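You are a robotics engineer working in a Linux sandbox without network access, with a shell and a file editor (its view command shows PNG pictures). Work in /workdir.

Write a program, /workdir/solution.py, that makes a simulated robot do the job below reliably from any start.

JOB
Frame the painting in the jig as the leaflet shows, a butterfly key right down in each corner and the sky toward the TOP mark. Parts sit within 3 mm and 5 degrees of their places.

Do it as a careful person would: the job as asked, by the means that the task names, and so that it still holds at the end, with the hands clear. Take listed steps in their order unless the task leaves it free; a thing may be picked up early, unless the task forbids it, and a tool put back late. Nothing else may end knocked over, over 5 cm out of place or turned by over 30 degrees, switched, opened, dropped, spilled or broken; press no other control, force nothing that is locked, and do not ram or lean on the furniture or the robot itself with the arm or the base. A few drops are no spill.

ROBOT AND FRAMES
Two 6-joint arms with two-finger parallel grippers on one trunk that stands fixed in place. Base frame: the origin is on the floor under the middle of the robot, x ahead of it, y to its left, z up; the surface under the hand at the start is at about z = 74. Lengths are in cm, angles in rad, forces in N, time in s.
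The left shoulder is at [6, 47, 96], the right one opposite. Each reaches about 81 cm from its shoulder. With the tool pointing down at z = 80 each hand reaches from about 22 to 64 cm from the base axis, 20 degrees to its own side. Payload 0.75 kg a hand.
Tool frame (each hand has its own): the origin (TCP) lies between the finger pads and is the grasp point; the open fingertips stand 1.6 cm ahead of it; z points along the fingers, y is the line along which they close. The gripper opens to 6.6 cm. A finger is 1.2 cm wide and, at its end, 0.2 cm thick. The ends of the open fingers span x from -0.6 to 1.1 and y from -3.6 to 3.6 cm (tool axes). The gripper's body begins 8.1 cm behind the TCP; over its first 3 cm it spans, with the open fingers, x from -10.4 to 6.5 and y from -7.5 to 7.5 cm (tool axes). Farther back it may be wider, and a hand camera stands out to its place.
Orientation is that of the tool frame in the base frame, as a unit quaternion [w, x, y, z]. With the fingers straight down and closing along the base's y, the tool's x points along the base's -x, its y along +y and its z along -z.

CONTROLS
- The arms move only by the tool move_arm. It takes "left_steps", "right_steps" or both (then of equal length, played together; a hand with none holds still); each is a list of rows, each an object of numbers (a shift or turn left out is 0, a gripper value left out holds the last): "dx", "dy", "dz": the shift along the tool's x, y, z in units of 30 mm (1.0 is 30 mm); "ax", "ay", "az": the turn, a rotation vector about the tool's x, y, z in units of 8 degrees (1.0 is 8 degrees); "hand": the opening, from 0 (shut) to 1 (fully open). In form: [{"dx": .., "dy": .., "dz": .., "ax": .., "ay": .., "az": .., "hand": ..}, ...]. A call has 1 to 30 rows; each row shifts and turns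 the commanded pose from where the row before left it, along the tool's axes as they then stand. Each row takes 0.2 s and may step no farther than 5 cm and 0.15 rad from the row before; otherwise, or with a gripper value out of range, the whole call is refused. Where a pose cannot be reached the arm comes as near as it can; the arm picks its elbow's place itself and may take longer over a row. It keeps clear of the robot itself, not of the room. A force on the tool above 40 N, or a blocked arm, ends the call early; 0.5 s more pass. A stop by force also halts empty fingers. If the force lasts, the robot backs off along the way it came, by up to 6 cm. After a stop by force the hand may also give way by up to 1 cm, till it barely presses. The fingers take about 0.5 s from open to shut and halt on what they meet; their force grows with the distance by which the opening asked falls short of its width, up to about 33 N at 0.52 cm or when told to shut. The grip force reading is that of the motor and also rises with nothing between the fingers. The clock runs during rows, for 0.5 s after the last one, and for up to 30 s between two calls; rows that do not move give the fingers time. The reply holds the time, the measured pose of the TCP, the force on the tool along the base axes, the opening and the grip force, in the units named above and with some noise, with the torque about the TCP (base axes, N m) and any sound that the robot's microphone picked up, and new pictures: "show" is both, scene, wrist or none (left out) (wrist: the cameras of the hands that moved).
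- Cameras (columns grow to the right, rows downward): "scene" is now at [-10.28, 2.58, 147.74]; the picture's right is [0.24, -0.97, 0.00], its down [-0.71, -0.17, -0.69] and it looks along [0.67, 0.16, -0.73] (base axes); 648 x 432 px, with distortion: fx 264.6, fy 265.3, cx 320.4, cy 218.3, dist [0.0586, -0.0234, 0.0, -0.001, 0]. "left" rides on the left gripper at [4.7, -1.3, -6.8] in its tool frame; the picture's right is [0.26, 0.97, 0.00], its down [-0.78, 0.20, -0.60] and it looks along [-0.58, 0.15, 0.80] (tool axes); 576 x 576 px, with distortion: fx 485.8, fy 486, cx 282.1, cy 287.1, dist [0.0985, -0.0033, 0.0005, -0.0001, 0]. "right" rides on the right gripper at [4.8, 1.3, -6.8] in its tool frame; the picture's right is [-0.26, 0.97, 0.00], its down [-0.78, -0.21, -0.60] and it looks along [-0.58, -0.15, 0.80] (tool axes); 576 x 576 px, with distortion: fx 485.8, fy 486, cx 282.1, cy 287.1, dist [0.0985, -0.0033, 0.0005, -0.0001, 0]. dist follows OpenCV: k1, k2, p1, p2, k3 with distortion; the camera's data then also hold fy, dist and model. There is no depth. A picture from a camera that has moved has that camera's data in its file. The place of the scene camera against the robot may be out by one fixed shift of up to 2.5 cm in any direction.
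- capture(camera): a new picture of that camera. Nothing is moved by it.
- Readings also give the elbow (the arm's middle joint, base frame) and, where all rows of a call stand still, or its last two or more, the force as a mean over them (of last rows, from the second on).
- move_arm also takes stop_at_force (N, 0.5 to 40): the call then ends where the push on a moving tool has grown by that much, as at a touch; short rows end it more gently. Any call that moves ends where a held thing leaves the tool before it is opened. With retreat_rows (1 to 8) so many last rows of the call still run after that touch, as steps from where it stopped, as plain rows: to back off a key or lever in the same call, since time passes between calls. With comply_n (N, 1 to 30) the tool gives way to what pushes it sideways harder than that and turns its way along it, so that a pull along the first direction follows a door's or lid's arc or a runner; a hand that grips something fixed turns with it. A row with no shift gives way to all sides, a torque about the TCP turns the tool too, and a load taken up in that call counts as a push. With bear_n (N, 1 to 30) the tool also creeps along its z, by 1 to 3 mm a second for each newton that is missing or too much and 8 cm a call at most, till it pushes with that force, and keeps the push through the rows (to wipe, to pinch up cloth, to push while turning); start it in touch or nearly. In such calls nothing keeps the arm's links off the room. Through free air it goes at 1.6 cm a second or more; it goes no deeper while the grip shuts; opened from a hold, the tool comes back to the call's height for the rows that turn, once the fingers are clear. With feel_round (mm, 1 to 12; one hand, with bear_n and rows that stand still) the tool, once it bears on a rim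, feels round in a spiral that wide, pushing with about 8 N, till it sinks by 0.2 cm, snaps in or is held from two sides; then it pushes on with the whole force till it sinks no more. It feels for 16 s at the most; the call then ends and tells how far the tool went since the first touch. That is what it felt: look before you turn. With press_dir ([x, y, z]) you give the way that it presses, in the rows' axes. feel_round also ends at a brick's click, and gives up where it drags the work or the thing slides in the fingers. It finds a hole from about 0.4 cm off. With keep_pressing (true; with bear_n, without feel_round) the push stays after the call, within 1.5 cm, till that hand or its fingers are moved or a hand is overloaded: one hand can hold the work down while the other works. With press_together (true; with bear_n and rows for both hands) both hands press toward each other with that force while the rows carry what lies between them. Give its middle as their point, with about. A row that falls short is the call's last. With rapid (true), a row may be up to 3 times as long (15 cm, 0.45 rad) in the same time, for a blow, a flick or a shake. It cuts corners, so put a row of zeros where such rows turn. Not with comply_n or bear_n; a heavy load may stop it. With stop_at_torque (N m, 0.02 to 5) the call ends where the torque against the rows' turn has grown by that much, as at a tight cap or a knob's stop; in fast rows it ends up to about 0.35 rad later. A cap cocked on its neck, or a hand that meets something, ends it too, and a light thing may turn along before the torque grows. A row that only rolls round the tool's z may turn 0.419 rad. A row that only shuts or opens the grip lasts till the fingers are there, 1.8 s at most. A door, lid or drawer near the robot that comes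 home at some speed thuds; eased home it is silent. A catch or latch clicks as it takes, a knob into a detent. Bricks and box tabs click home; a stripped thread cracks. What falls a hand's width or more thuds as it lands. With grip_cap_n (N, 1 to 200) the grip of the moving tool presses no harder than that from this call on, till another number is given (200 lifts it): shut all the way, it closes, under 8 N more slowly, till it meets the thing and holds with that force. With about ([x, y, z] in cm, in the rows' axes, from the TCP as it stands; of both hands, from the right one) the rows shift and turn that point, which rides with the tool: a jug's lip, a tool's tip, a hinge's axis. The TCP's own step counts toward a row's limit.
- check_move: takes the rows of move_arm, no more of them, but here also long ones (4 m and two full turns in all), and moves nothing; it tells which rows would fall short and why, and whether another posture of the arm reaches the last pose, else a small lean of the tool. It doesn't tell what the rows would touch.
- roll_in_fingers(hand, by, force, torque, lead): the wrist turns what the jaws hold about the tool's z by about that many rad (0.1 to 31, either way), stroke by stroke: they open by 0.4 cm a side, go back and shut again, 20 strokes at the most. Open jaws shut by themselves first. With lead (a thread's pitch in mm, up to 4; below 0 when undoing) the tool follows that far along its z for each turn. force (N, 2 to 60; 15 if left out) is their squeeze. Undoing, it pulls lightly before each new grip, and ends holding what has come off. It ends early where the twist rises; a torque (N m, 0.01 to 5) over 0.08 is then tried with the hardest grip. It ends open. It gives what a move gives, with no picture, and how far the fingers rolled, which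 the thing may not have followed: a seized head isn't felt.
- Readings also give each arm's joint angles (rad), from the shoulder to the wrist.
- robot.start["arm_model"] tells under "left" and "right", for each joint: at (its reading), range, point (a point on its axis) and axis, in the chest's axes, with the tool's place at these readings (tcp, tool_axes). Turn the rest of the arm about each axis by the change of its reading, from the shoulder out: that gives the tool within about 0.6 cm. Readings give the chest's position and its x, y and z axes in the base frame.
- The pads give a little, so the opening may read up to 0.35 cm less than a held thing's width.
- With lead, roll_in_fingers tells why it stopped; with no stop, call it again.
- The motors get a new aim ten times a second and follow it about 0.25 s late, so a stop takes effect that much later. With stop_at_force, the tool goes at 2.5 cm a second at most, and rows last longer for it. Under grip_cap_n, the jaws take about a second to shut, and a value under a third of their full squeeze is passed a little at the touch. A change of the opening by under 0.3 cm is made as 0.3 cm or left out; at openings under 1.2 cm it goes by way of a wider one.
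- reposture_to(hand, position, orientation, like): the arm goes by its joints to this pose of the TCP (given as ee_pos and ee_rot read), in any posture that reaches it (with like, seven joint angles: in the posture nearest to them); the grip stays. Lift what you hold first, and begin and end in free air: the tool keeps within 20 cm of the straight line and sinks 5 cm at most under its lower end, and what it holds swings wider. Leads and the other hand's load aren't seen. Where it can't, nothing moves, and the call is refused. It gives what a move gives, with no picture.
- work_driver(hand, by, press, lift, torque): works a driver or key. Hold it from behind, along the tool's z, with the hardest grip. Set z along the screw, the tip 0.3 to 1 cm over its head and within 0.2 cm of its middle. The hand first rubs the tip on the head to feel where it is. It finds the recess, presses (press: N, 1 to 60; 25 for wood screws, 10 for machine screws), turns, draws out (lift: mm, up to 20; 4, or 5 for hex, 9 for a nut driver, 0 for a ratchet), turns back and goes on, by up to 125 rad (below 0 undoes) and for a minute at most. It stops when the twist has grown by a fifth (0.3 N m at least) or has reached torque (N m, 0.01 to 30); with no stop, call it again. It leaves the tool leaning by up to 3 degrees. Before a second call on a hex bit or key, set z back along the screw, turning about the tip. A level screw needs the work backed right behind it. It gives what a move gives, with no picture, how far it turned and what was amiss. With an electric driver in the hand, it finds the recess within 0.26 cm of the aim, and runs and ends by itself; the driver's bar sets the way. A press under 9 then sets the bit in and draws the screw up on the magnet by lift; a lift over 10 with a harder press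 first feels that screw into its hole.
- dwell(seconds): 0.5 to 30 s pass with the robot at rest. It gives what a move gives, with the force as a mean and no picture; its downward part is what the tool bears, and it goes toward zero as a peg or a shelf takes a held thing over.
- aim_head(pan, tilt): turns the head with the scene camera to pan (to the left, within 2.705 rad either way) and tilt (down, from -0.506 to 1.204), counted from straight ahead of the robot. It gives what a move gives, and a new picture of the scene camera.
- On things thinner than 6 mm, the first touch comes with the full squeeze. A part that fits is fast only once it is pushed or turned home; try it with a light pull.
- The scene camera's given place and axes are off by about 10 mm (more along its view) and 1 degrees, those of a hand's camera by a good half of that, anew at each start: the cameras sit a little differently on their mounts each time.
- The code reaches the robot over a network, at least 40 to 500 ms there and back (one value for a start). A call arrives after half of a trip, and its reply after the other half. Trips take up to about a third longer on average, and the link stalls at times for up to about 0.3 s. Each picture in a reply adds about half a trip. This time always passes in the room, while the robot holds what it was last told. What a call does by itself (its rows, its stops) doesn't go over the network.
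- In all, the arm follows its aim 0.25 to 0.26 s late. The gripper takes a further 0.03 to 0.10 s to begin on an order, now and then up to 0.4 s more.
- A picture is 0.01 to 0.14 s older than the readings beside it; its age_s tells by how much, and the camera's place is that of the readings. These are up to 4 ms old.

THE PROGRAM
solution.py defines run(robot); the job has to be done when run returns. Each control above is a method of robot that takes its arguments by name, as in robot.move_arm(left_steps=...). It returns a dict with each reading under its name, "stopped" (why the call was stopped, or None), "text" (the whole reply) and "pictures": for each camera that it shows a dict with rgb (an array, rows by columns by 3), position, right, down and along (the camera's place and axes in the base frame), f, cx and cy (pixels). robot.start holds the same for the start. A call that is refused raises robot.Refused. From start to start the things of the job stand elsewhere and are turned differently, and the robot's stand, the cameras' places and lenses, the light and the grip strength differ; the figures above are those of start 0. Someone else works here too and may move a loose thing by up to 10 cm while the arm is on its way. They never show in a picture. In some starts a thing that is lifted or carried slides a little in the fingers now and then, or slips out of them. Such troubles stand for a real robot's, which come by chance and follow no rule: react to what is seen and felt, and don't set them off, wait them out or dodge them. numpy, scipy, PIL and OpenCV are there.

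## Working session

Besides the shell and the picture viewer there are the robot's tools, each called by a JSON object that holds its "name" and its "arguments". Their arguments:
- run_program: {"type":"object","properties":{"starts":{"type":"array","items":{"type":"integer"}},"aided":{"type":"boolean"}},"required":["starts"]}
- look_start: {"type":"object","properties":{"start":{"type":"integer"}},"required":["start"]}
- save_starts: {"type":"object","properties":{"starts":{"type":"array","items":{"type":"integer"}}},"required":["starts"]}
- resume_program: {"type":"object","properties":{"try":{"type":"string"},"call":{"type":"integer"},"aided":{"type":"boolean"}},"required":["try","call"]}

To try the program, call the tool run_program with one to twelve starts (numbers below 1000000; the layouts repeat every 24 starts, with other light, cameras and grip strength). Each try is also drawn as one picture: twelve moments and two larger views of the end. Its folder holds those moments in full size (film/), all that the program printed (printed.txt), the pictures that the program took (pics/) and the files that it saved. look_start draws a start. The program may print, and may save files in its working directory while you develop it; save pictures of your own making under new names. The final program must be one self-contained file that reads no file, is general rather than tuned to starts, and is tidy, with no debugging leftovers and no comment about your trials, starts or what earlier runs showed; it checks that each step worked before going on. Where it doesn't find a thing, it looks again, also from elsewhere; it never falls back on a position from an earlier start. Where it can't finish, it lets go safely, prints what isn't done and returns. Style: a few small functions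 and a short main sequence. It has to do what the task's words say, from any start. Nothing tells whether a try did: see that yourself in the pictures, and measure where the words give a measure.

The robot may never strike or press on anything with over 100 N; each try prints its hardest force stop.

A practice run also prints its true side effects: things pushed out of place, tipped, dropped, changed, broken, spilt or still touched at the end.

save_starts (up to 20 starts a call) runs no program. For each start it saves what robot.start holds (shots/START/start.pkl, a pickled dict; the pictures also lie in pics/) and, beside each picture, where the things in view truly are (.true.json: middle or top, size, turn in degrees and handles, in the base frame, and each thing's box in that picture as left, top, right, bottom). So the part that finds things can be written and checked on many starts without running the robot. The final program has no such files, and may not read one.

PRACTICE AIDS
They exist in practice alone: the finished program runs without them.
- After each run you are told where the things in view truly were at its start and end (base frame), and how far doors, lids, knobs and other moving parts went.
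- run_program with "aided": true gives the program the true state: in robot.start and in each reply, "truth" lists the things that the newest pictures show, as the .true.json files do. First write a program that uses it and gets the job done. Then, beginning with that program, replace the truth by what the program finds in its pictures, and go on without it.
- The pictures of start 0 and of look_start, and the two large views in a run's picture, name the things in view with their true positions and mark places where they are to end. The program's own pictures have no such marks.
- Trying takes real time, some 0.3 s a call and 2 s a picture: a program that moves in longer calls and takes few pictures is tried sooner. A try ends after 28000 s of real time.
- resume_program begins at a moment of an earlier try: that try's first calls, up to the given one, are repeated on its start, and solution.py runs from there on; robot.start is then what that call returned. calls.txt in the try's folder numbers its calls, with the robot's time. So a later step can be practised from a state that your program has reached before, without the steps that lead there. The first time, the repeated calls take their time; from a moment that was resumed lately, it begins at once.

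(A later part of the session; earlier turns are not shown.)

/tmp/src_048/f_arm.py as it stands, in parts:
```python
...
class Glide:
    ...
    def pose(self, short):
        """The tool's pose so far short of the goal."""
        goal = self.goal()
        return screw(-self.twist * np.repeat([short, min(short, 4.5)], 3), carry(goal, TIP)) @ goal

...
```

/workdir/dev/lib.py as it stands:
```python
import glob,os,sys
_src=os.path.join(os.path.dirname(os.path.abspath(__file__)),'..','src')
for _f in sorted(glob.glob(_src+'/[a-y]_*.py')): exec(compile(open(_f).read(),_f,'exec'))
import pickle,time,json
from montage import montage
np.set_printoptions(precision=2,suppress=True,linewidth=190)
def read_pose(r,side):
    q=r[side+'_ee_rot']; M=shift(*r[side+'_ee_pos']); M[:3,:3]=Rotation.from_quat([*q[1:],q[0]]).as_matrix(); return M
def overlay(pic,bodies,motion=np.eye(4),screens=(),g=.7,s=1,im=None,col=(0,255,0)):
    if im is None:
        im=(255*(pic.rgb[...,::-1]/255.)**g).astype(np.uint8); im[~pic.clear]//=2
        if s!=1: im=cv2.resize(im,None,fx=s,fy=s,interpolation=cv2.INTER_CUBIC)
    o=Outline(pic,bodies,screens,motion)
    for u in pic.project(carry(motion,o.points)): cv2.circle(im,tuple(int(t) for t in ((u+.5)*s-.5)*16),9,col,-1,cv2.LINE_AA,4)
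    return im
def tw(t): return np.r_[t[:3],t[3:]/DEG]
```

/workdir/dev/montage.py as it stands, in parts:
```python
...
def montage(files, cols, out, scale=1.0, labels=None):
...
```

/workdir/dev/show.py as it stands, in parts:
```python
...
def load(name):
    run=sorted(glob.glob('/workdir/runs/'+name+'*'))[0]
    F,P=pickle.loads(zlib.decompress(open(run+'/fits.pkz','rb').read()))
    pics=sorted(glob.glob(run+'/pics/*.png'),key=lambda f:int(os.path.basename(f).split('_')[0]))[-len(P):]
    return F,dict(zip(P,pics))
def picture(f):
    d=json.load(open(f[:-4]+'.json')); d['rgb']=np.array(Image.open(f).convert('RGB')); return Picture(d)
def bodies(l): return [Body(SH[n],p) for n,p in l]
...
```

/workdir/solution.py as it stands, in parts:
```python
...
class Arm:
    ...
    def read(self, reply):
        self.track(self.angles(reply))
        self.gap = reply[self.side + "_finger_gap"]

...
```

```bash
cd /workdir; diff <(python3 - <<'EOF'
import glob
print(''.join(open(f).read() for f in sorted(glob.glob('src/[a-z]_*.py'))).rstrip())
EOF
) solution.py && echo same; cat dev/ends.py; ls runs/048_start188 runs/048_start188/pics | head -30; ls runs/048_start188/pics | wc -l; df -h /workdir | tail -1
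```

```text
same
import sys,glob,cv2,numpy as np,os
sys.path.insert(0,'/workdir/dev')
ims=[]
for r in sys.argv[1:]:
    for run in sorted(glob.glob('/workdir/runs/'+r)):
        p=[f for f in sorted(glob.glob(run+'/pics/*.png'),key=lambda f:int(os.path.basename(f).split('_')[0])) if 'scene' not in f][-1]
        im=cv2.resize(cv2.imread(p),(330,330),interpolation=cv2.INTER_AREA); cv2.putText(im,run.split('start')[1],(4,20),0,.7,(0,255,255),2); ims.append(im)
while len(ims)%min(len(ims),4): ims.append(ims[0]*0)
n=min(len(ims),4); cv2.imwrite('/workdir/dev/m.png',np.vstack([np.hstack(ims[i:i+n]) for i in range(0,len(ims),n)]))
runs/048_start188:
calls.txt
film
film.png
pics
printed.txt
solution.py

runs/048_start188/pics:
000_left.json
000_left.png
000_right.json
000_right.png
000_scene.json
000_scene.png
002_left.json
002_left.png
004_right.json
004_right.png
007_left.json
007_left.png
010_left.json
010_left.png
013_right.json
013_right.png
015_right.json
015_right.png
019_scene.json
019_scene.png
022_left.json
362
/dev/vda        252G   11G   71G  14% /
```

View /workdir/runs/048_start188/film.png

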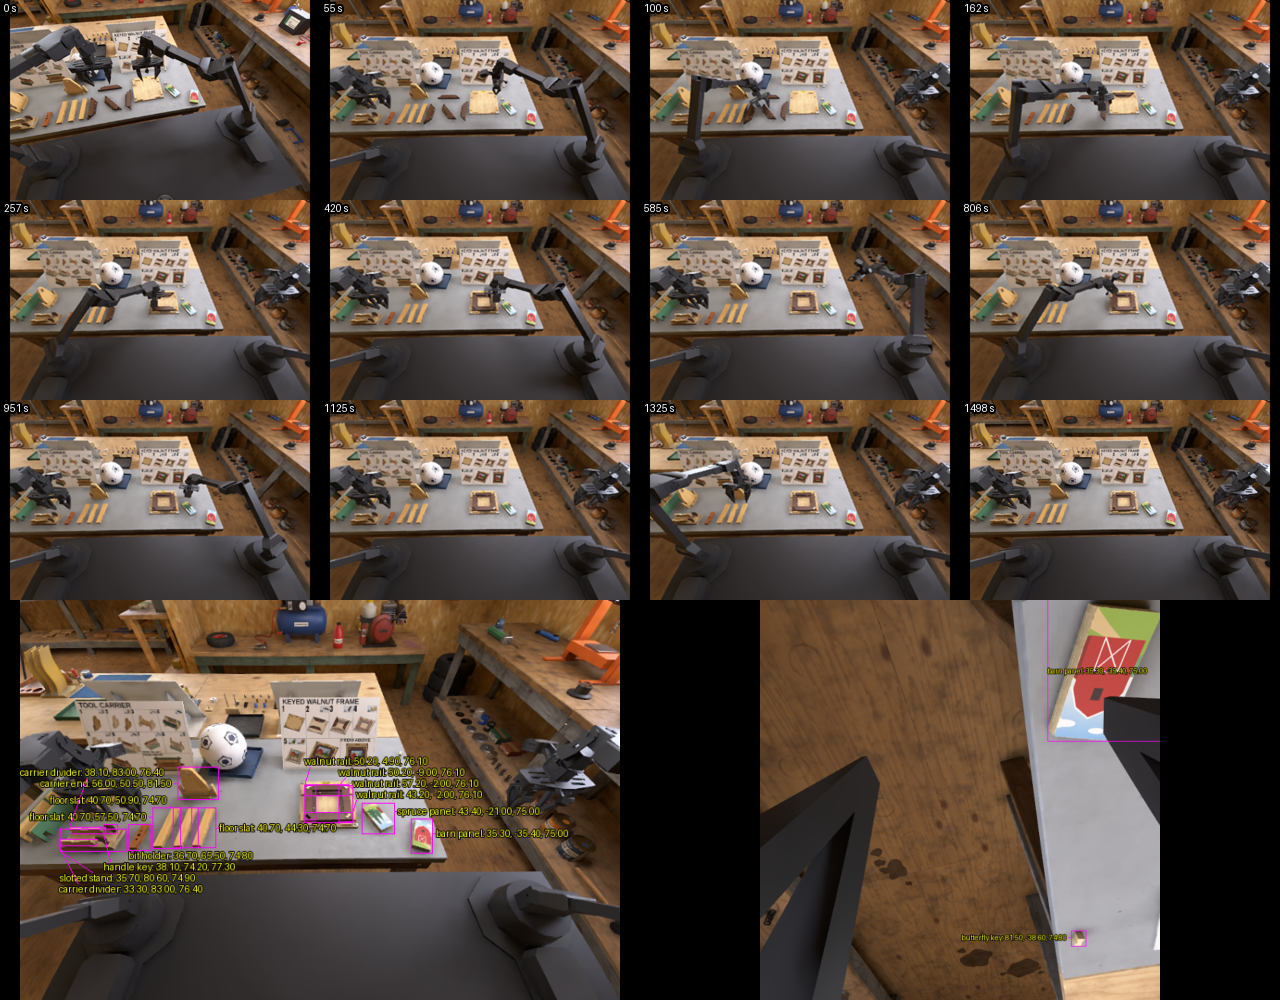

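```bash
cd /workdir; ls runs | grep -E "start(20|44|68|116|140|164)$"; grep -h "pick .* key" runs/*_start140/log.txt runs/*_start164/log.txt runs/*_start116/log.txt 2>/dev/null | cut -c1-140; cat src/e_finding.py src/g_maps.py; cat src/d_kinematics.py
```

```text
028_start44
031_start68
035_start116
036_start140
041_start164
[170] pick right key (49.54 -17.53 74.00 y115.8 t0.0) tilt 20 x 0.2 w 1.1 h 0.9
[220] pick right key (70.69 -39.19 74.00 y133.3 t0.0) tilt -45 x -0.0 w 2.2 h 0.9
[249] pick left key (31.04 6.20 74.00 y-179.4 t0.0) tilt 20 x 0.2 w 1.1 h 0.9
[291] pick right key (65.20 -15.93 74.00 y44.8 t0.0) tilt -45 x 0.8 w 1.1 h 0.9
[321] pick right key (50.84 -24.02 74.00 y120.4 t0.0) tilt -10 x 0.0 w 2.2 h 0.8
[365] pick right key (65.25 -21.10 74.00 y163.5 t0.0) tilt -40 x -0.6 w 1.1 h 0.8
[394] pick right key (57.18 -17.97 74.00 y-104.5 t0.0) tilt 20 x -0.2 w 1.1 h 0.9
[188] pick right key (49.05 -16.69 74.00 y115.5 t0.0) tilt 20 x 0.2 w 1.1 h 0.9
[274] pick right key (53.04 -16.03 74.00 y74.9 t0.0) tilt 20 x 0.2 w 1.1 h 0.9
[347] pick right key (52.94 -15.92 74.00 y15.2 t0.0) tilt 20 x 0.2 w 1.1 h 0.9
[400] pick right key (70.40 -38.18 74.00 y133.1 t0.0) tilt -40 x 0.0 w 2.2 h 1.1
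[430] pick right key (55.09 -21.93 74.00 y165.1 t0.0) tilt -10 x -0.0 w 2.2 h 0.6
[459] pick left key (30.92 -6.04 74.00 y-119.6 t0.0) tilt 28 x 0.3 w 1.1 h 1.0
[514] pick left key (54.50 6.52 77.07 y131.4 t55.7) tilt 20 x 0.0 w 2.2 h 0.9 skew [ -0.  -0. -24.]
[533] pick left key (53.16 17.94 74.00 y-165.1 t0.0) tilt 28 x -0.3 w 1.1 h 1.0
[575] pick right key (64.93 -20.40 74.00 y163.8 t0.0) tilt -40 x 0.0 w 1.1 h 0.8 skew [ 0.  0. 24.]
[605] pick right key (51.01 -23.89 74.00 y-105.2 t0.0) tilt -10 x -0.0 w 2.2 h 0.8
[654] pick right key (64.86 -15.23 74.00 y45.0 t0.0) tilt -40 x 0.6 w 1.1 h 0.8
[683] pick left key (33.20 -0.04 74.00 y89.6 t0.0) tilt 0 x 0.0 w 2.2 h 0.7
[190] pick right key (49.92 -16.87 74.00 y114.8 t0.0) tilt 20 x 0.2 w 1.1 h 0.9
[233] pick right key (71.12 -38.40 74.00 y132.2 t0.0) tilt 45 x -0.0 w 2.2 h 0.9
[265] pick left key (31.10 16.12 74.00 y179.7 t0.0) tilt 28 x 0.3 w 1.1 h 1.0
# ---------------------------------------------------------------- finding things by their colours

# Colour as a multiple of the table's grey, and how far its log brightness and hue may stray.
COLOURS = {"walnut": ((0.6, 0.465, 0.4), 0.7, 0.25), "wood": ((1.4, 1.28, 1.05), 0.3, 0.22),
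           "barn": ((1.33, 0.6, 0.6), 0.5, 0.45), "spruce": ((0.52, 0.74, 0.56), 0.55, 0.24),
           "lawn": ((1.08, 1.2, 0.7), 0.4, 0.25), "sky": ((1.14, 1.28, 1.4), 0.3, 0.15)}
Kind = namedtuple("Kind", "name shape height cell turns patches")


def panel_kind(motif):
    return Kind(motif + " panel", PANEL, PANEL_HEIGHT, 0.4, 24, [
        (motif, 0.55, oblong(-3, 1.5, -1.8, 1.8)), ("lawn", 0.25, oblong(-5.7, -3.8, -2.7, 2.7)),
        ("sky", 0.2, oblong(3.8, 5.7, -2.7, 2.7))])


JIGS = Kind("jig", JIG, 0, 0.6, 48, [
    ("wood", 2.5, oblong(-11.1, 12.9, -11.1, 11.1)), ("wood", -1.9, oblong(-13.1, 14.9, -13.1, 13.1))])
RAILS = Kind("rail", RAIL, 1.3, 0.35, 36, [
    ("walnut", 1.8, [(-8.9, 0), (8.9, 0), (4.8, 4.1), (-4.8, 4.1)]),
    ("walnut", -1.5, [(-10.9, -0.9), (10.9, -0.9), (5.1, 5.0), (-5.1, 5.0)]),
    ("table", 0.5, oblong(-11, 11, -2.5, 6.5)), ("table", -0.3, oblong(-6, 6, 0.5, 3.5))])
KEYS = Kind("key", KEY, 1.3, 0.2, 1, [
    ("wood", 0.7, oblong(-0.4, 0.4, -0.4, 0.4)), ("wood", -1.2, oblong(-2.6, 2.6, -2.6, 2.6)),
    ("table", 0.7, oblong(-3, 3, -3, 3)), ("table", -0.7, oblong(-0.7, 0.7, -0.7, 0.7))])
BARNS, SPRUCES = panel_kind("barn"), panel_kind("spruce")


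def against_table(picture):
    """Log colour of each pixel over the table's, which is taken from the plain grey pixels round it."""
    colour = np.log(picture.smooth + 1)
    small = cv2.resize(colour, None, fx=0.25, fy=0.25, interpolation=cv2.INTER_AREA)
    light = small.mean(-1)
    pixels = np.stack(np.indices(light.shape)[::-1], -1) * 4 + 1.5
    x, y, _ = picture.on_plane(pixels, TABLE).T.reshape(3, *light.shape)
    plain = (small.std(-1) < 0.085) & (light > np.log(70)) & (norm(np.gradient(light), axis=0) < 0.035)
    plain &= picture.shows(pixels, 0) & (np.abs(x - 50) < 25) & (np.abs(y - 5) < 50)
    grey = np.median(small[plain], axis=0) if plain.sum() > 30 else np.full(3, np.log(150), np.float32)
    small -= grey
    plain &= (np.abs(small.mean(-1)) < 0.25) & (small.std(-1) < 0.035)
    weight = cv2.GaussianBlur(plain.astype(np.float32), (0, 0), 7)[..., None] + 0.005
    drift = cv2.GaussianBlur(small * plain[..., None], (0, 0), 7) / weight
    return colour - grey - cv2.resize(drift, colour.shape[1::-1])


def likeness(colours, name):
    """How well (0 to 1) log colours against the table's match a named colour."""
    def match(off, brightness, hue):
        light = off.mean(-1)
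        miss = (light / brightness) ** 2 + ((off - light[..., None]) ** 2).sum(-1) / hue ** 2
        return (1 / (1 + miss ** 2)).astype(np.float32)

    table = match(colours, np.where(colours.mean(-1) > 0, 0.14, 0.7), 0.1)
    if name == "table":
        return table
    ratio, brightness, hue = COLOURS[name]
    return (1 - table) * match(colours - np.log(ratio), brightness, hue)


def spot(picture, kind, area, extent, known=(), floor=TABLE, most=6):
    """Likely poses of a kind of thing in an area (x0, x1, y0, y1), as (score, pose), best first.

    What lies outside the table's extent, or behind known bodies, counts neither way.
    """
    half = int(max(norm(outline, axis=1).max() for *_, outline in kind.patches) / kind.cell) + 1
    xs, ys = (np.arange(low - half * kind.cell, high + half * kind.cell, kind.cell)
              for low, high in (area[:2], area[2:]))
    grid = np.stack(np.broadcast_arrays(xs[None], ys[:, None], floor + kind.height), -1)
    pixels = picture.project(grid)
    valid = (picture.shows(pixels, 1, ~picture.silhouette(known, 1)) & lookup(extent, grid)).astype(np.float32)
    colours = cv2.remap(against_table(picture), pixels.astype(np.float32), None, cv2.INTER_LINEAR)
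    maps = {colour: valid * likeness(colours, colour) for colour, *_ in kind.patches}
    yaws = np.arange(kind.turns) * 2 * np.pi / kind.turns
    scores = np.zeros((kind.turns, len(ys) - 2 * half, len(xs) - 2 * half), np.float32)
    for i, yaw in enumerate(yaws):
        for n, (colour, weight, outline) in enumerate(kind.patches):
            corners = carry(turn(2, yaw), level(outline, 0))[:, :2] / kind.cell + half
            patch = cv2.fillConvexPoly(np.zeros((2 * half + 1,) * 2, np.float32),
                                       (corners * 16).round().astype(np.int32), 1, shift=4)
            seen, total = (cv2.matchTemplate(m, patch / patch.sum(), cv2.TM_CCORR)
                           for m in (valid, maps[colour]))
            scores[i] += weight * total / np.maximum(seen, 0.6) - (n == 0) * (seen < 0.4)
    found, best = [], scores.max(0)
    for _ in range(most):
        v, u = np.unravel_index(best.argmax(), best.shape)
        pose = planar(xs[u + half], ys[v + half], floor, yaws[scores[:, v, u].argmax()])
        found.append((best[v, u], pose))
        best[kind.shape.gap(carry(inv(pose), grid[half:-half, half:-half])) < 1.8] = -9
    return found


# ---------------------------------------------------------------- maps of the bench

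CELL = 0.25
CORNER = np.array([0.0, -70.0])
GRID = np.stack(np.meshgrid(np.arange(0, 100, CELL), np.arange(-70, 70, CELL)), -1)
WORKTOP = (20, 86, -54, 56)


def disc(radius):
    return cv2.getStructuringElement(cv2.MORPH_ELLIPSE, (2 * int(round(radius)) + 1,) * 2)


def over_grid(picture, mask, z):
    """A mask of pixels, read at each point of the grid at some height."""
    pixels = picture.project(np.dstack([GRID, np.full(GRID.shape[:2], z)]))
    return cv2.remap(mask.astype(np.uint8), pixels.astype(np.float32), None, cv2.INTER_NEAREST)


def large_patches(mask, least):
    _, labels, stats, _ = cv2.connectedComponentsWithStats(mask.astype(np.uint8), connectivity=4)
    return np.isin(labels, 1 + np.flatnonzero(stats[1:, 4] > least))


def bare_table(picture):
    """Mask of the pixels of the scene picture that show the table, with the shaded gaps between slats."""
    colours = against_table(picture)
    grey = cv2.morphologyEx((likeness(colours, "table") > 0.62).astype(np.uint8), cv2.MORPH_OPEN, disc(1))
    timber = ((colours[..., 0] - colours[..., 2] > 0.35) & (colours[..., 0] > 0)).astype(np.uint8)
    return large_patches(grey | cv2.morphologyEx(timber, cv2.MORPH_BLACKHAT, disc(5)), 1000)


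def table_extent(picture):
    bare = over_grid(picture, bare_table(picture), TABLE) * (GRID[..., 0] > 22)
    box = cv2.minAreaRect(cv2.findNonZero(large_patches(bare, 0.03 * bare.sum()).astype(np.uint8)))
    return cv2.fillConvexPoly(np.zeros_like(bare), cv2.boxPoints(box).round().astype(np.int32), 1) > 0


def obstacle_heights(picture, extent, known):
    """Heights of whatever else stands on the table.

    A thing is taken to reach as high as the picture shows no table behind the line up from its foot.
    """
    other = (~bare_table(picture) & ~picture.silhouette(known, 4)).astype(np.uint8)
    other = large_patches(cv2.morphologyEx(other, cv2.MORPH_OPEN, disc(2)), 170)
    standing = cv2.erode(extent.astype(np.uint8), disc(2 / CELL))
    heights = np.zeros(extent.shape, np.float32)
    for z in np.arange(0, 28, 0.7):
        standing &= over_grid(picture, other, TABLE + z)
        heights += 0.7 * standing
    heights = cv2.morphologyEx(heights, cv2.MORPH_OPEN, disc(2))
    heights[GRID[..., 0] < 22] = 4
    heights[norm(np.abs(GRID) - [6, 47], axis=-1) < 13] = 22
    return TABLE + cv2.dilate(heights, disc(1 / CELL))


def lookup(table, points):
    u, v = np.moveaxis(np.nan_to_num((points[..., :2] - CORNER) / CELL).round().astype(int), -1, 0)
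    return table[np.clip(v, 0, table.shape[0] - 1), np.clip(u, 0, table.shape[1] - 1)]


def raised(heights, bodies):
    """A height map with some bodies added."""
    layer = np.zeros_like(heights)
    solids = [carry(body.pose, solid) for body in bodies for solid in body.shape.solids]
    for solid in sorted(solids, key=lambda s: s[:, 2].max()):
        corners = ((solid[:, :2] - CORNER) / CELL * 16).round().astype(np.int32)
        cv2.fillConvexPoly(layer, cv2.convexHull(corners), solid[:, 2].max(), shift=4)
    return np.maximum(heights, layer)


# ---------------------------------------------------------------- kinematics

UPPER_ARM, UPPER_ARM_OFFSET, FOREARM, HAND = 30.0, 5.955, 30.0, 19.98
LOWEST = np.array([-3.03, -1.8, 0.33, -3.03, 0.15, -3.035])
HIGHEST = np.array([3.03, 1.215, 3.08, 3.03, 2.18, 3.035])
MASSES = ((1, 0.8, (2, 0, 20.6)), (2, 0.32, (0, 0, 10.5)), (3, 0.41, (0, 0, -4.9)),
          (4, 0.115, (0, 0, 4.7)), (5, 0.84, (-1, 0, 11)))


def links(sign, q):
    """Poses of the six joints and of the tool; sign is 1 for the left arm, -1 for the right."""
    q = np.moveaxis(q, -1, 0)
    steps = [shift(6, 47 * sign, 96) @ turn(2, -sign * q[0]), turn(1, q[1]),
             shift(UPPER_ARM_OFFSET, 0, UPPER_ARM) @ turn(1, q[2]),
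             shift(z=FOREARM) @ turn(2, -sign * q[3]), turn(1, q[4]),
             turn(2, -sign * q[5]), shift(z=HAND)]
    return list(itertools.accumulate(steps, np.matmul))


def forward(sign, q):
    return links(sign, q)[-1]


def jacobian(sign, q, point=np.zeros(3)):
    """Shift of a point of the tool and turn of the tool, in the base axes, for each joint's turn."""
    *joints, tool = links(sign, q)
    axes = np.array([j[:3, 1] if i in (1, 2, 4) else -sign * j[:3, 2] for i, j in enumerate(joints)])
    levers = carry(tool, point) - np.array([j[:3, 3] for j in joints])
    return np.c_[np.cross(axes, levers), axes].T


def weight_torques(sign, q):
    """Torque of the arm's own weight on each joint, in N m."""
    *joints, tool = links(sign, q)
    torques = np.zeros(6)
    for link, mass, centre in MASSES:
        lift = jacobian(sign, q, carry(inv(tool) @ joints[link], centre))[2]
        torques[:link + 1] -= 0.0981 * mass * lift[:link + 1]
    return torques


def inverse(sign, tool):
    """Joint angles for a tool pose or a stack of them; not finite where it is out of reach."""
    wrist = tool[..., :3, 3] - HAND * tool[..., :3, 2] - [6, 47 * sign, 96]
    x, y, z = np.moveaxis(wrist, -1, 0)
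    upper, offset = np.hypot(UPPER_ARM, UPPER_ARM_OFFSET), np.arctan2(UPPER_ARM_OFFSET, UPPER_ARM)
    cosine = ((wrist ** 2).sum(-1) - upper ** 2 - FOREARM ** 2) / (2 * upper * FOREARM)
    bend = np.arccos(np.where(np.abs(cosine) <= 1, cosine, np.nan))
    lean = np.arctan2(np.hypot(x, y), z) - np.arctan2(FOREARM * np.sin(bend), upper + FOREARM * cosine)
    heading = np.arctan2(y, x)
    rest = turn(1, -lean - bend) @ turn(2, -heading) @ tool
    return np.stack([-sign * heading, lean - offset, bend + offset,
                     -sign * np.arctan2(rest[..., 1, 2], rest[..., 0, 2]),
                     np.arccos(np.clip(rest[..., 2, 2], -1, 1)),
                     -sign * np.arctan2(rest[..., 2, 1], -rest[..., 2, 0])], -1)


def within_limits(q, margin=0.0):
    return ((q >= LOWEST + margin) & (q <= HIGHEST - margin)).all(-1)


def pointing(heading, tilt):
    """Tool turned so that its camera looks toward `heading`, the fingers tilted that way."""
    return turn(2, heading) @ turn(1, np.pi - np.asarray(tilt))
```

{"name": "save_starts", "arguments": {"starts": [188]}}

```text
shots/188: start.pkl, pics/000_scene.true.json, pics/000_right.true.json, pics/000_left.true.json
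```

```bash
cd /workdir; python3 dev/ends.py '048_*'; python3 - <<'EOF'
import json
for f in ('scene','right'):
    for t in json.load(open('/workdir/shots/188/pics/000_%s.true.json'%f)):
        if 'key' in str(t): print(f, str(t)[:150])
EOF
```

```text
(no output)
```

View /workdir/dev/m.png

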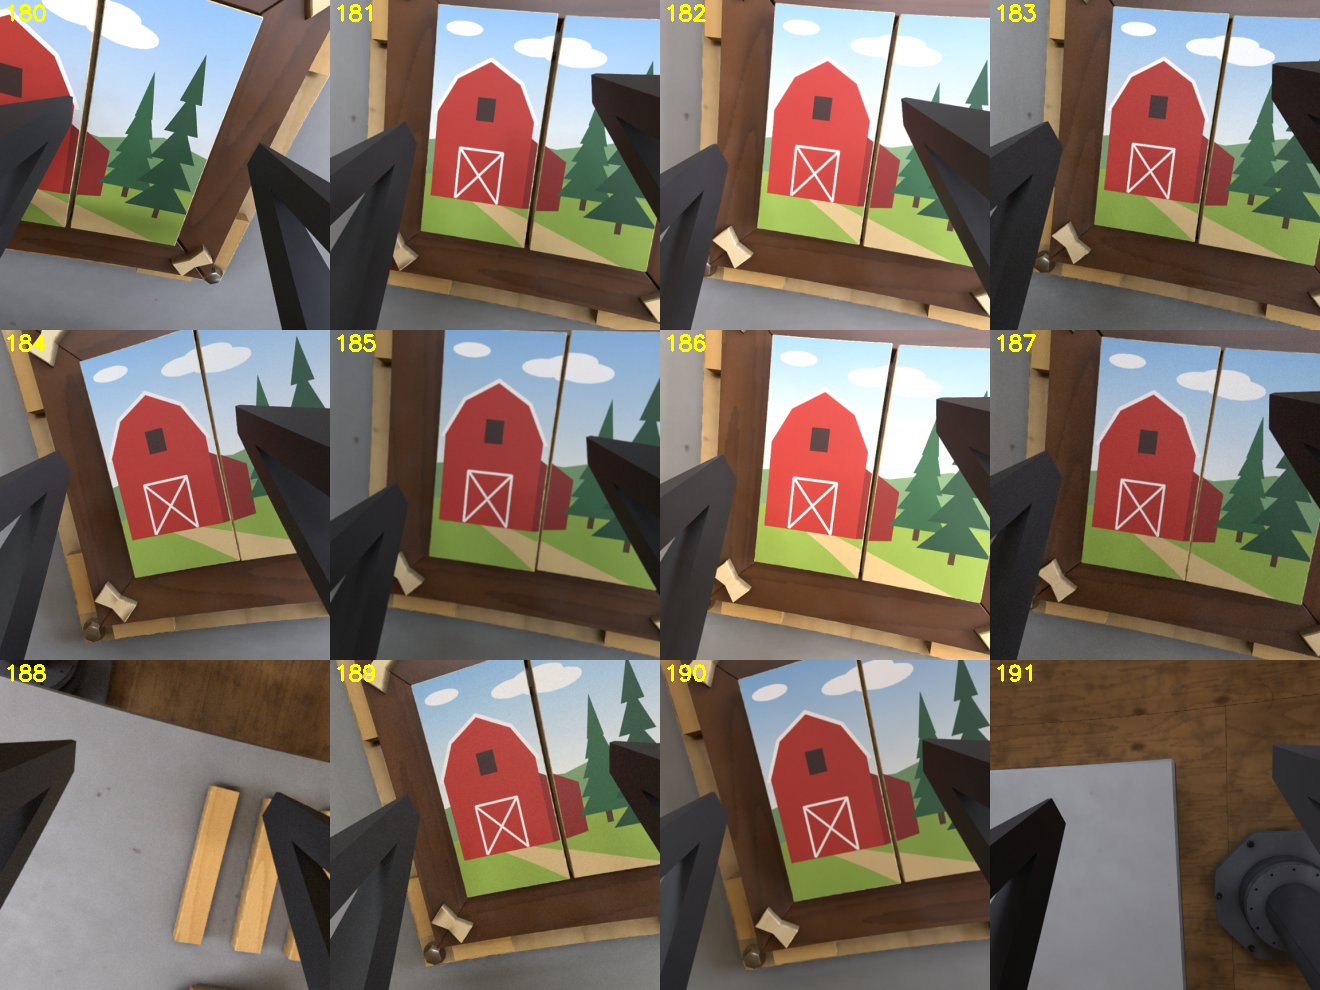

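```bash
cd /workdir; cat > dev/endcrop.py <<'EOF'
"""the jig in the last film frame of some runs, enlarged"""
import sys,glob,cv2,numpy as np,json,os
ims=[]
for r in sys.argv[1:]:
    for run in sorted(glob.glob('/workdir/runs/'+r)):
        im=cv2.imread(sorted(glob.glob(run+'/film/*.png'))[-1]); h,w=im.shape[:2]
        f=im.astype(float); red=((f[...,2]>1.9*f[...,1])&(f[...,2]>1.8*f[...,0])&(f[...,2]>130)).astype(np.float32)
        red[:int(h*.33)]=0; red[int(h*.66):]=0; red[:,:int(w*.38)]=0; red[:,int(w*.62):]=0
        v,u=np.unravel_index(cv2.GaussianBlur(red,(0,0),5).argmax(),red.shape); s=int(w*.07)
        c=cv2.resize(im[v-s:v+s,u-s+5:u+s+5],(330,330),interpolation=cv2.INTER_CUBIC); cv2.putText(c,run.split('start')[1],(4,20),0,.7,(0,255,255),2); ims.append(c)
while len(ims)%min(len(ims),4): ims.append(ims[0]*0)
n=min(len(ims),4); cv2.imwrite('/workdir/dev/m.png',np.vstack([np.hstack(ims[i:i+n]) for i in range(0,len(ims),n)]))
EOF
python3 dev/endcrop.py 048_start18[2367] 048_start191; python3 -c "
import cv2,glob
print(cv2.imread(sorted(glob.glob('runs/048_start191/film/*.png'))[-1]).shape)"; ls runs/048_start191/pics/*.png | xargs -n1 basename | tr '\n' ' ' | sed 's/.png//g; s/_left/l/g; s/_right/r/g; s/_scene/S/g'
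```

```text
(400, 640, 3)
000l 000r 000S 002l 004r 008l 010l 014r 016r 020S 023l 026l 030r 033r 038l 041l 044l 047l 049l 055l 060l 062l 065l 068l 076r 080r 086r 090r 093r 097r 1000S 1002r 1004r 1007l 1009l 100r 1011l 1014r 1017l 1019l 1022r 1025l 1027l 1030r 1034l 1037r 1039r 1041r 106r 108r 120r 125l 128l 133l 137l 141l 144l 147l 150l 156l 159l 161l 167l 176l 178l 181l 184l 186l 189l 193l 198l 202r 203l 205r 209l 212l 218l 221l 223l 225l 228l 231l 233l 237l 240l 243l 246l 248l 251l 253l 256l 259l 261l 264l 266l 269l 272l 274l 277l 279l 281l 286l 289r 290l 293r 296l 299l 310l 312l 315l 318l 321l 326l 330S 332l 334l 336l 346l 348l 350l 353l 359r 363r 373r 376r 379r 385r 388r 393r 396r 401r 403r 405r 408r 411r 417r 423r 425r 428r 440r 443r 446r 449r 452r 455r 458r 462r 464r 466r 469r 472r 477l 479r 480l 482r 483l 487l 488l 491r 493r 496r 502r 513r 515r 517r 522r 524r 528r 538r 540r 543r 550r 556r 560r 563r 566r 572l 574l 580l 589l 595l 597l 601r 604r 611r 619r 621r 624r 627r 630r 633r 636r 643l 645l 651l 659l 661l 663l 671l 673l 677l 687l 690r 693r 700r 713r 715r 718r 721r 726r 728r 734r 742r 744r 748r 751r 753r 757r 768r 771S 773r 775r 778l 780l 782l 784l 786l 792l 803l 805l 808l 811l 816l 818l 824l 830l 832l 834l 837l 842l 845l 848l 852l 860l 863r 865r 868r 878r 881r 884r 887r 890r 895r 897r 899r 902r 904r 907r 910r 914r 916r 918r 921r 926r 928r 930r 935r 942r 945r 948r 952r 956S 958r 960r 963l 965l 967l 970r 973l 975l 978r 981l 983l 987r 990l 993r 995r 997r 
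```

View /workdir/dev/m.png

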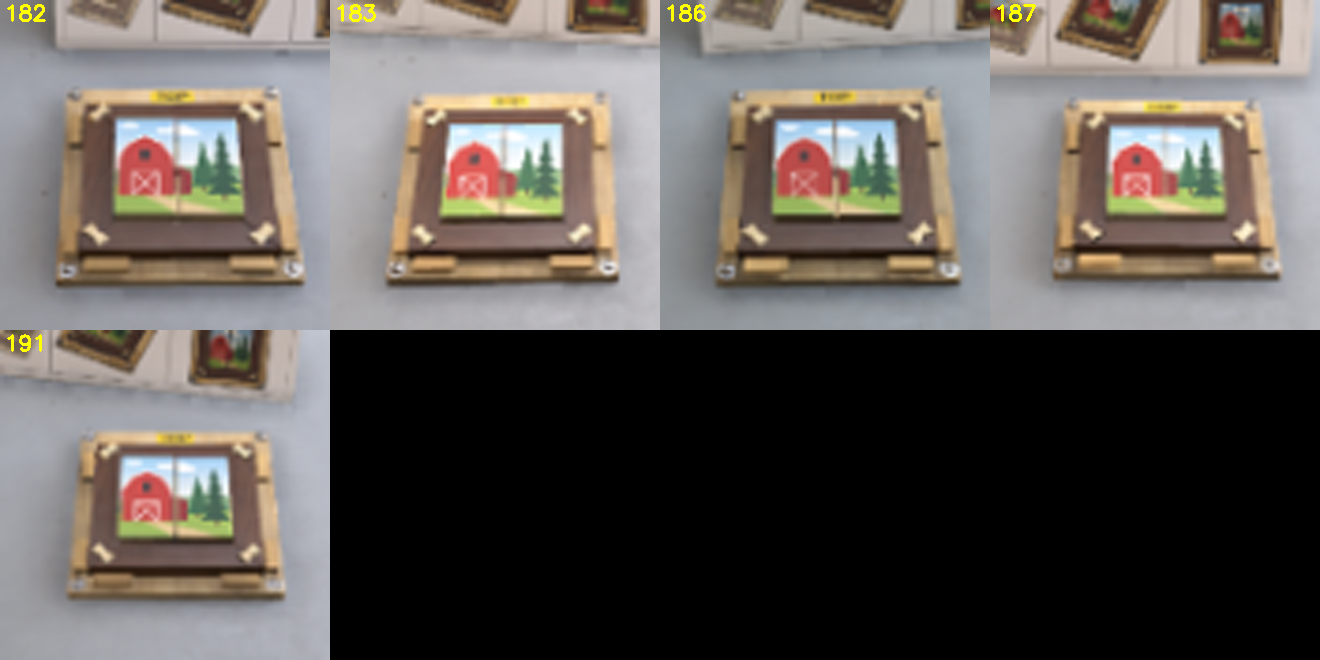

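```bash
cd /workdir; cat dev/show.py; cat dev/st.py; sed -n 1,221p src/c_vision.py
```

```text
"""show.py RUN call [call...] [o=0] [c=halfsize] [s=scale] [cols=n] [w=which shape letter]: montage of pictures with the last fits drawn"""
import sys; sys.path.insert(0,'/workdir/dev')
from lib import *
import zlib
from PIL import Image
SH=dict(R=RAIL,K=KEY,P=PANEL,J=JIG,F=FINGER)
def load(name):
    run=sorted(glob.glob('/workdir/runs/'+name+'*'))[0]
    F,P=pickle.loads(zlib.decompress(open(run+'/fits.pkz','rb').read()))
    pics=sorted(glob.glob(run+'/pics/*.png'),key=lambda f:int(os.path.basename(f).split('_')[0]))[-len(P):]
    return F,dict(zip(P,pics))
def picture(f):
    d=json.load(open(f[:-4]+'.json')); d['rgb']=np.array(Image.open(f).convert('RGB')); return Picture(d)
def bodies(l): return [Body(SH[n],p) for n,p in l]
if __name__=='__main__':
    opt=dict(a.split('=') for a in sys.argv[2:] if '=' in a); calls=[int(a) for a in sys.argv[2:] if '=' not in a]
    F,files=load(sys.argv[1]); ims=[]; s=float(opt.get('s',1))
    for c in calls:
        pic=picture(files[c]); fits=[f for f in F if f[0]==c]
        im=cv2.resize((255*(pic.rgb[...,::-1]/255.)**.75).astype(np.uint8),None,fx=s,fy=s,interpolation=cv2.INTER_CUBIC); mid=pic.size/2
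        best={}
        for f in fits:
            key=(''.join(n for n,_ in f[3]),tuple((f[3][0][1][:2,3]/3).round()))
            if key not in best or f[6][1]>best[key][6][1]: best[key]=f
        for (names,_),f in best.items():
            pic.pose=f[1]; col={'J':(0,255,0),'R':(255,255,0),'K':(0,0,255),'P':(255,0,255),'F':(0,255,255)}[names[0]]
            if names[0]==opt.get('w'): mid=pic.project(carry(f[6][0]@f[3][0][1],SH[names[0]].points.mean(0)))
            if opt.get('o','1')!='0' and (opt.get('o','1')=='1' or names[0] in opt['o']): overlay(pic,bodies(f[3]),f[6][0],bodies(f[4]),s=s,im=im,col=col)
        if 'c' in opt:
            h=int(opt['c']); u,v=np.clip(mid,h,pic.size-h); im=im[int((v-h)*s):int((v+h)*s),int((u-h)*s):int((u+h)*s)]
        ims.append(im)
    montage(ims,int(opt.get('cols',min(3,len(ims)))),'/workdir/dev/m.png',1.0,calls)
import sys; sys.path.insert(0,'/workdir/dev')
from lib import *
import zlib
def restore(run,call):
    st=pickle.loads(zlib.decompress(open(glob.glob('/workdir/runs/%s/state_%d.pkz'%(run,call))[0],'rb').read()))
    b=Bench.__new__(Bench); b.arms=[]
    def part(name,d):
        p=Part({k.name:k for k in KINDS}[name],d['pose'],d['doubt']); vars(p).update(d); return p
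    for d in st['arms']:
        a=Arm.__new__(Arm); vars(a).update(d); a.held=None; b.arms.append(a)
    b.jig=Body(JIG,st['jig']); b.extent=np.unpackbits(st['extent']).reshape(GRID.shape[:2])>0
    b.obstacles=(st['obstacles']/5+TABLE).astype(np.float32); b.head_fix=st['head_fix']; b.lost_at,f,falls=st.get('more',(np.zeros(3),None,False)); b.fallen=[part(*p) for p in ([f] if isinstance(f,tuple) else f or [])]; b.setbacks=Counter(); b.unfound=[]
    b.falls=Counter({dict(R=RAIL,K=KEY,P=PANEL)[k]:v for k,v in falls.items()} if isinstance(falls,dict) else [KEY]*falls+[p.shape for p in b.fallen])
    b.loose=[part(*p) for p in st['loose']]; b.fitted={k:part(*p) for k,p in st['fitted'].items()}
    return b
def drawmap(b,without=None):
    h=b.room(without)[0]; im=cv2.applyColorMap(np.clip((h-TABLE)*12+40*(h>TABLE+.01),0,255).astype(np.uint8),cv2.COLORMAP_TURBO); im[~b.extent]//=2
    return cv2.resize(im[40:520,60:360].transpose(1,0,2)[::-1,::-1],None,fx=1.7,fy=1.7,interpolation=cv2.INTER_NEAREST)
# ---------------------------------------------------------------- matching shapes to pictures

Fit = namedtuple("Fit", "motion score count weight")
BINS = 8


class Picture:
    """A picture with its camera's pose (x right, y down, z ahead) and lens."""

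    def __init__(self, data):
        self.rgb = np.asarray(data["rgb"])
        self.pose = shift(*data["position"])
        self.pose[:3, :3] = Rotation.from_matrix(
            np.array([data["right"], data["down"], data["along"]]).T).as_matrix()
        self.focal = np.array([data["f"], data.get("fy", data["f"])])
        self.middle = np.array([data["cx"], data["cy"]])
        self.dist = np.array(data.get("dist", np.zeros(5)), float)
        self.size = np.array(self.rgb.shape[1::-1])
        self.smooth = cv2.GaussianBlur(self.rgb.astype(np.float32), (0, 0), 0.8)
        self.tone = cv2.GaussianBlur(16 * np.sqrt(self.rgb.astype(np.float32)), (0, 0), 0.8)
        self.anchored = False  # whether the jig in it has told the camera's pose
        self.blank([])

    def blank(self, bodies):
        """Leave out the pixels that show these bodies."""
        self.clear, self.maps = ~self.silhouette(bodies, 5), {}

    def project(self, points):
        local = (np.asarray(points, float) - self.pose[:3, 3]) @ self.pose[:3, :3]
        x, y = np.moveaxis(local[..., :2] / np.maximum(local[..., 2:], 0.2), -1, 0)
        k1, k2, p1, p2, k3 = self.dist
        r = np.minimum(x * x + y * y, 2.5)
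        gain = 1 + r * (k1 + r * (k2 + r * k3))
        bent = [x * gain + 2 * p1 * x * y + p2 * (r + 2 * x * x),
                y * gain + 2 * p2 * x * y + p1 * (r + 2 * y * y)]
        return np.stack(bent, -1) * self.focal + self.middle

    def on_plane(self, pixels, z):
        """Where the rays of these pixels meet the level plane at height z."""
        flat = (np.reshape(pixels, (-1, 1, 2)) - self.middle) / self.focal
        rays = np.c_[cv2.undistortPoints(flat, np.eye(3), self.dist)[:, 0], np.ones(len(flat))]
        rays = rays @ self.pose[:3, :3].T
        return self.pose[:3, 3] + rays * (z - self.pose[2, 3]) / np.minimum(rays[:, 2:], -1e-3)

    def shows(self, pixels, border=4, mask=True):
        inside = ((pixels >= border) & (pixels < self.size - border)).all(-1)
        u, v = np.moveaxis(np.clip(pixels, 0, self.size - 1).round().astype(int), -1, 0)
        return inside & (self.clear & mask)[v, u]

    def silhouette(self, bodies, grow=0):
        mask = np.zeros(self.rgb.shape[:2], np.uint8)
        for body in bodies:
            for solid in body.shape.solids:
                pixels = np.clip(self.project(carry(body.pose, solid)), -4000, 4000)
                cv2.fillConvexPoly(mask, cv2.convexHull(pixels.round().astype(np.int32)), 1)
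        return cv2.dilate(mask, np.ones((2 * grow + 1,) * 2, np.uint8)) > 0

    def edge_map(self, scale):
        """Edge strength (0 to 1) for each direction of the normal, in cells of `scale` pixels."""
        if scale not in self.maps and scale == 1:
            gx, gy = (cv2.Sobel(self.tone, cv2.CV_32F, *d, scale=0.25) for d in ((1, 0), (0, 1)))
            xx, xy, yy = (cv2.GaussianBlur((a * b).sum(2), (0, 0), 0.8)
                          for a, b in ((gx, gx), (gx, gy), (gy, gy)))
            double = np.arange(BINS, dtype=np.float32)[:, None, None] * (2 * np.pi / BINS)
            ridge = np.hypot(xx - yy, 2 * xy) + 1e-6
            facing = np.maximum((np.cos(double) * (xx - yy) + np.sin(double) * 2 * xy) / ridge, 0)
            self.maps[1] = facing ** 2 * (self.clear * ridge / (ridge + 250)).astype(np.float32)
        elif scale not in self.maps:
            self.maps[scale] = np.array([
                cv2.GaussianBlur(cv2.dilate(layer, np.ones((scale, scale), np.uint8))
                                 [scale // 2::scale, scale // 2::scale], (0, 0), 0.7)
                for layer in self.edge_map(1)])
        return self.maps[scale]

    def edge_sum(self, pixels, bins, scale):
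        """For each row of pixels, the summed strength of the edges there that run the given ways."""
        layers, cells = self.edge_map(scale), ((pixels + 0.5) / scale).astype(int)
        u, v = np.moveaxis(np.clip(cells, 0, np.array(layers.shape[:0:-1]) - 1), -1, 0)
        return (layers[bins, v, u] * ((u == cells[..., 0]) & (v == cells[..., 1]))).sum(1)


class Outline:
    """The edge points of some bodies that one picture can show, evenly spread over it."""

    def __init__(self, picture, bodies, screens, motion):
        self.picture = picture
        bodies = [Body(b.shape, motion @ b.pose) for b in bodies]
        points = np.concatenate([carry(b.pose, b.shape.points) for b in bodies])
        tangents = np.concatenate([b.shape.tangents @ b.pose[:3, :3].T for b in bodies])
        pixels = picture.project(points)
        run = picture.project(points + 0.01 * tangents) - pixels
        length = norm(run, axis=1) + 1e-9
        keep = (np.diff(np.cumsum(length * 10) // 4, prepend=0) > 0) & picture.shows(pixels)
        for body in bodies + list(screens):
            back = inv(body.pose)
            keep[keep] = ~body.shape.hides(carry(back, picture.pose[:3, 3]), carry(back, points[keep]))
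        self.points = carry(inv(motion), points[keep])
        self.normals = (run / length[:, None])[keep] @ np.array([[0, -1], [1, 0]])
        self.bins = np.round(np.arctan2(self.normals[:, 1], self.normals[:, 0]) * BINS / np.pi).astype(int) % BINS

    def linearise(self, motion, modes):
        """Pixels after the motion, and how each mode (a twist) moves them."""
        points = carry(motion, self.points)
        pixels = self.picture.project(points)
        moved = points[:, None] + 1e-3 * (modes[:, :3] + np.cross(modes[:, 3:], points[:, None]))
        return pixels, (self.picture.project(moved) - pixels[:, None]) * 1e3

    def edges(self, pixels, window):
        """Offset along each normal to the best edge within the window, and its strength."""
        steps = np.arange(-window - 1, window + 1.01, 0.5)
        side = self.normals @ np.array([[0, 1], [-1, 0]])
        grid = pixels[:, None] + steps[:, None] * self.normals[:, None]
        profile = sum(cv2.remap(self.picture.tone, (grid + k * side[:, None]).astype(np.float32), None,
                                cv2.INTER_LINEAR) for k in (-2, -1, 0, 1, 2)) / 5
        slope = norm(profile[:, 2:] - profile[:, :-2], axis=2)
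        before, here, after = slope[:, :-2], slope[:, 1:-1], slope[:, 2:]
        steps = steps[2:-2]
        peak = (here >= before) & (here >= after) & self.picture.shows(grid[:, 2:-2], 1)
        strength = peak * here ** 2 / (here ** 2 + 25)
        best = np.arange(len(pixels)), (strength * here ** 0.3 * np.exp(-(steps / window) ** 2)).argmax(1)
        bend = np.minimum(before[best] - 2 * here[best] + after[best], -1e-6)
        return steps[best[1]] + np.clip(0.25 * (before[best] - after[best]) / bend, -0.3, 0.3), strength[best]


def coarse_guesses(outlines, modes, centre, spread):
    """The few most promising mixes of the modes round `centre`, by a search from coarse to fine."""
    parts = []
    motion = screw_of(centre, modes, outlines)
    for outline in outlines:
        few = slice(None, None, 1 + len(outline.points) * len(outlines) // 260)
        pixels, moves = outline.linearise(motion, modes)
        parts.append((outline.picture, pixels[few], moves[few], outline.normals[few], outline.bins[few]))
    across = np.concatenate([np.einsum("nkd,nd->nk", p[2], p[3]) for p in parts])
    firmness = across.T @ across / len(across)

    def scatter(shape, pixels):
        """Random mixes that move the edges by about so many pixels, and no more than the modes allow."""
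        root = np.linalg.cholesky(inv(np.eye(len(modes)) + firmness / pixels ** 2))
        return RANDOM.normal(size=(*shape, len(modes))) @ root.T

    def merit(mixes, scale):
        total = 0
        for picture, pixels, moves, _, bins in parts:
            total = total + picture.edge_sum(pixels + np.tensordot(mixes - centre, moves, (1, 1)), bins, scale)
        return total / len(across) - 0.003 * (mixes ** 2).sum(1)

    reach = min(np.sqrt(np.trace(firmness)), 2 * spread)
    scales = [s for s in (8, 4, 2) if s < reach / 2.5] + [1]
    mixes = centre + 1.2 * scatter([int(np.clip(200 * reach, 400, 5000))], spread)
    mixes[0] = centre
    mixes = mixes[np.argsort(-merit(mixes, scales[0]))[:32]]
    for scale in np.repeat(scales, 3):
        tries = mixes[:, None] + scatter((len(mixes), 24), 0.6 * scale) * 0.8
        tries[:, 0] = mixes
        merits = merit(tries.reshape(-1, len(modes)), scale).reshape(len(mixes), -1)
        mixes = tries[np.arange(len(mixes)), merits.argmax(1)]
        mixes = mixes[np.argsort(-merits.max(1))[:max(8, int(len(mixes) * 0.9))]]
    distinct = [mixes[0]]
    for mix in mixes:
        if min(np.std(across @ (mix - other)) for other in distinct) > 1.2:
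            distinct.append(mix)
    return distinct[:3]


def polish(outlines, modes, mix, windows):
    """Robust least squares on the distances to the nearest edges."""
    for window in windows:
        motion = screw_of(mix, modes, outlines)
        slopes, offsets, strengths = [], [], []
        for outline in outlines:
            pixels, moves = outline.linearise(motion, np.eye(6))
            offset, strength = outline.edges(pixels, window)
            slopes.append(np.einsum("nkd,nd->nk", moves, outline.normals))
            offsets.append(offset)
            strengths.append(strength)
        slopes, offsets, strengths = map(np.concatenate, (slopes, offsets, strengths))
        across, step = slopes @ modes.T, np.zeros(len(mix))
        for _ in range(4):
            miss = offsets - across @ step
            weights = strengths / (1 + (miss / (0.3 * window)) ** 2) ** 2
            step = np.linalg.solve(across.T @ (across * weights[:, None]) + np.eye(len(mix)),
                                   across.T @ (weights * offsets) - mix)
        mix = mix + step
    score = np.mean(strengths * np.exp(-(miss / 1.0) ** 2))
    return mix, score, slopes.T @ (slopes * weights[:, None])


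def screw_of(mix, modes, outlines):
    twist = mix @ modes
    centre = np.concatenate([o.points for o in outlines]).mean(0)
    return screw(np.r_[twist[:3] + np.cross(twist[3:], centre), twist[3:]], centre)


def align(jobs, modes):
    """The rigid motion that lays bodies onto their edges in pictures.

    jobs: (picture, bodies to match, bodies that may hide them) for each picture.
    modes: twists of one standard deviation each, along which the motion is sought.
    """
    def outlines_after(motion):
        found = [Outline(*job, motion) for job in jobs]
        return [o for o in found if len(o.points) >= 8]

    best, best_merit = Fit(np.eye(4), 0.0, 0, np.zeros((6, 6))), -np.inf
    best_mix = np.zeros(len(modes))
    for spread in (1000, 10, 3):
        outlines = outlines_after(best.motion)
        if not outlines:
            break
        guesses = coarse_guesses(outlines, modes, best_mix, spread)
        guesses.append(polish(outlines, modes, guesses[0], (14, 12, 9, 6, 4) if spread > 3 else (5, 4))[0])
        for mix in guesses:
            seen = outlines_after(screw_of(mix, modes, outlines))
            if seen:
                mix, score, weight = polish(seen, modes, mix, (3, 3, 2, 2, 1.5))
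                if score - 0.003 * mix @ mix > best_merit:
                    best_merit, best_mix = score - 0.003 * mix @ mix, mix
                    best = Fit(screw_of(mix, modes, seen), score, sum(len(o.points) for o in seen), weight)
    return best
```

```bash
cd /workdir; cat > dev/t_sp.py <<'EOF'
from show import *
run,c=sys.argv[1],int(sys.argv[2])
F,files=load(run); pic=picture(files[c]); fits=[f for f in F if f[0]==c]; ims=[]
for f in fits[-2:]:
    pic.pose=f[1]; s=1.15
    im=cv2.resize((255*(pic.rgb[...,::-1]/255.)**.75).astype(np.uint8),None,fx=s,fy=s,interpolation=cv2.INTER_CUBIC)
    overlay(pic,bodies(f[3]),f[6][0],bodies(f[4]),s=s,im=im,col=(255,0,255))
    overlay(pic,bodies(f[4]),np.eye(4),bodies(f[3]),s=s,im=im,col=(0,255,0)); ims.append(im)
    print(f[6][1:3],(f[6][0]@f[3][0][1])[:3,3], pic.pose[:3,3])
montage(ims,2,'/workdir/dev/m.png',1.0,[0,1])
EOF
cd dev; python3 t_sp.py 045_start170 571
```

```text
(np.float64(0.8245092073437432), 210) [48.16 -5.4  76.  ] [49.53 -6.62 88.98]
(np.float64(0.9656917104573138), 208) [48.38 -5.33 76.33] [49.53 -6.62 88.98]
```

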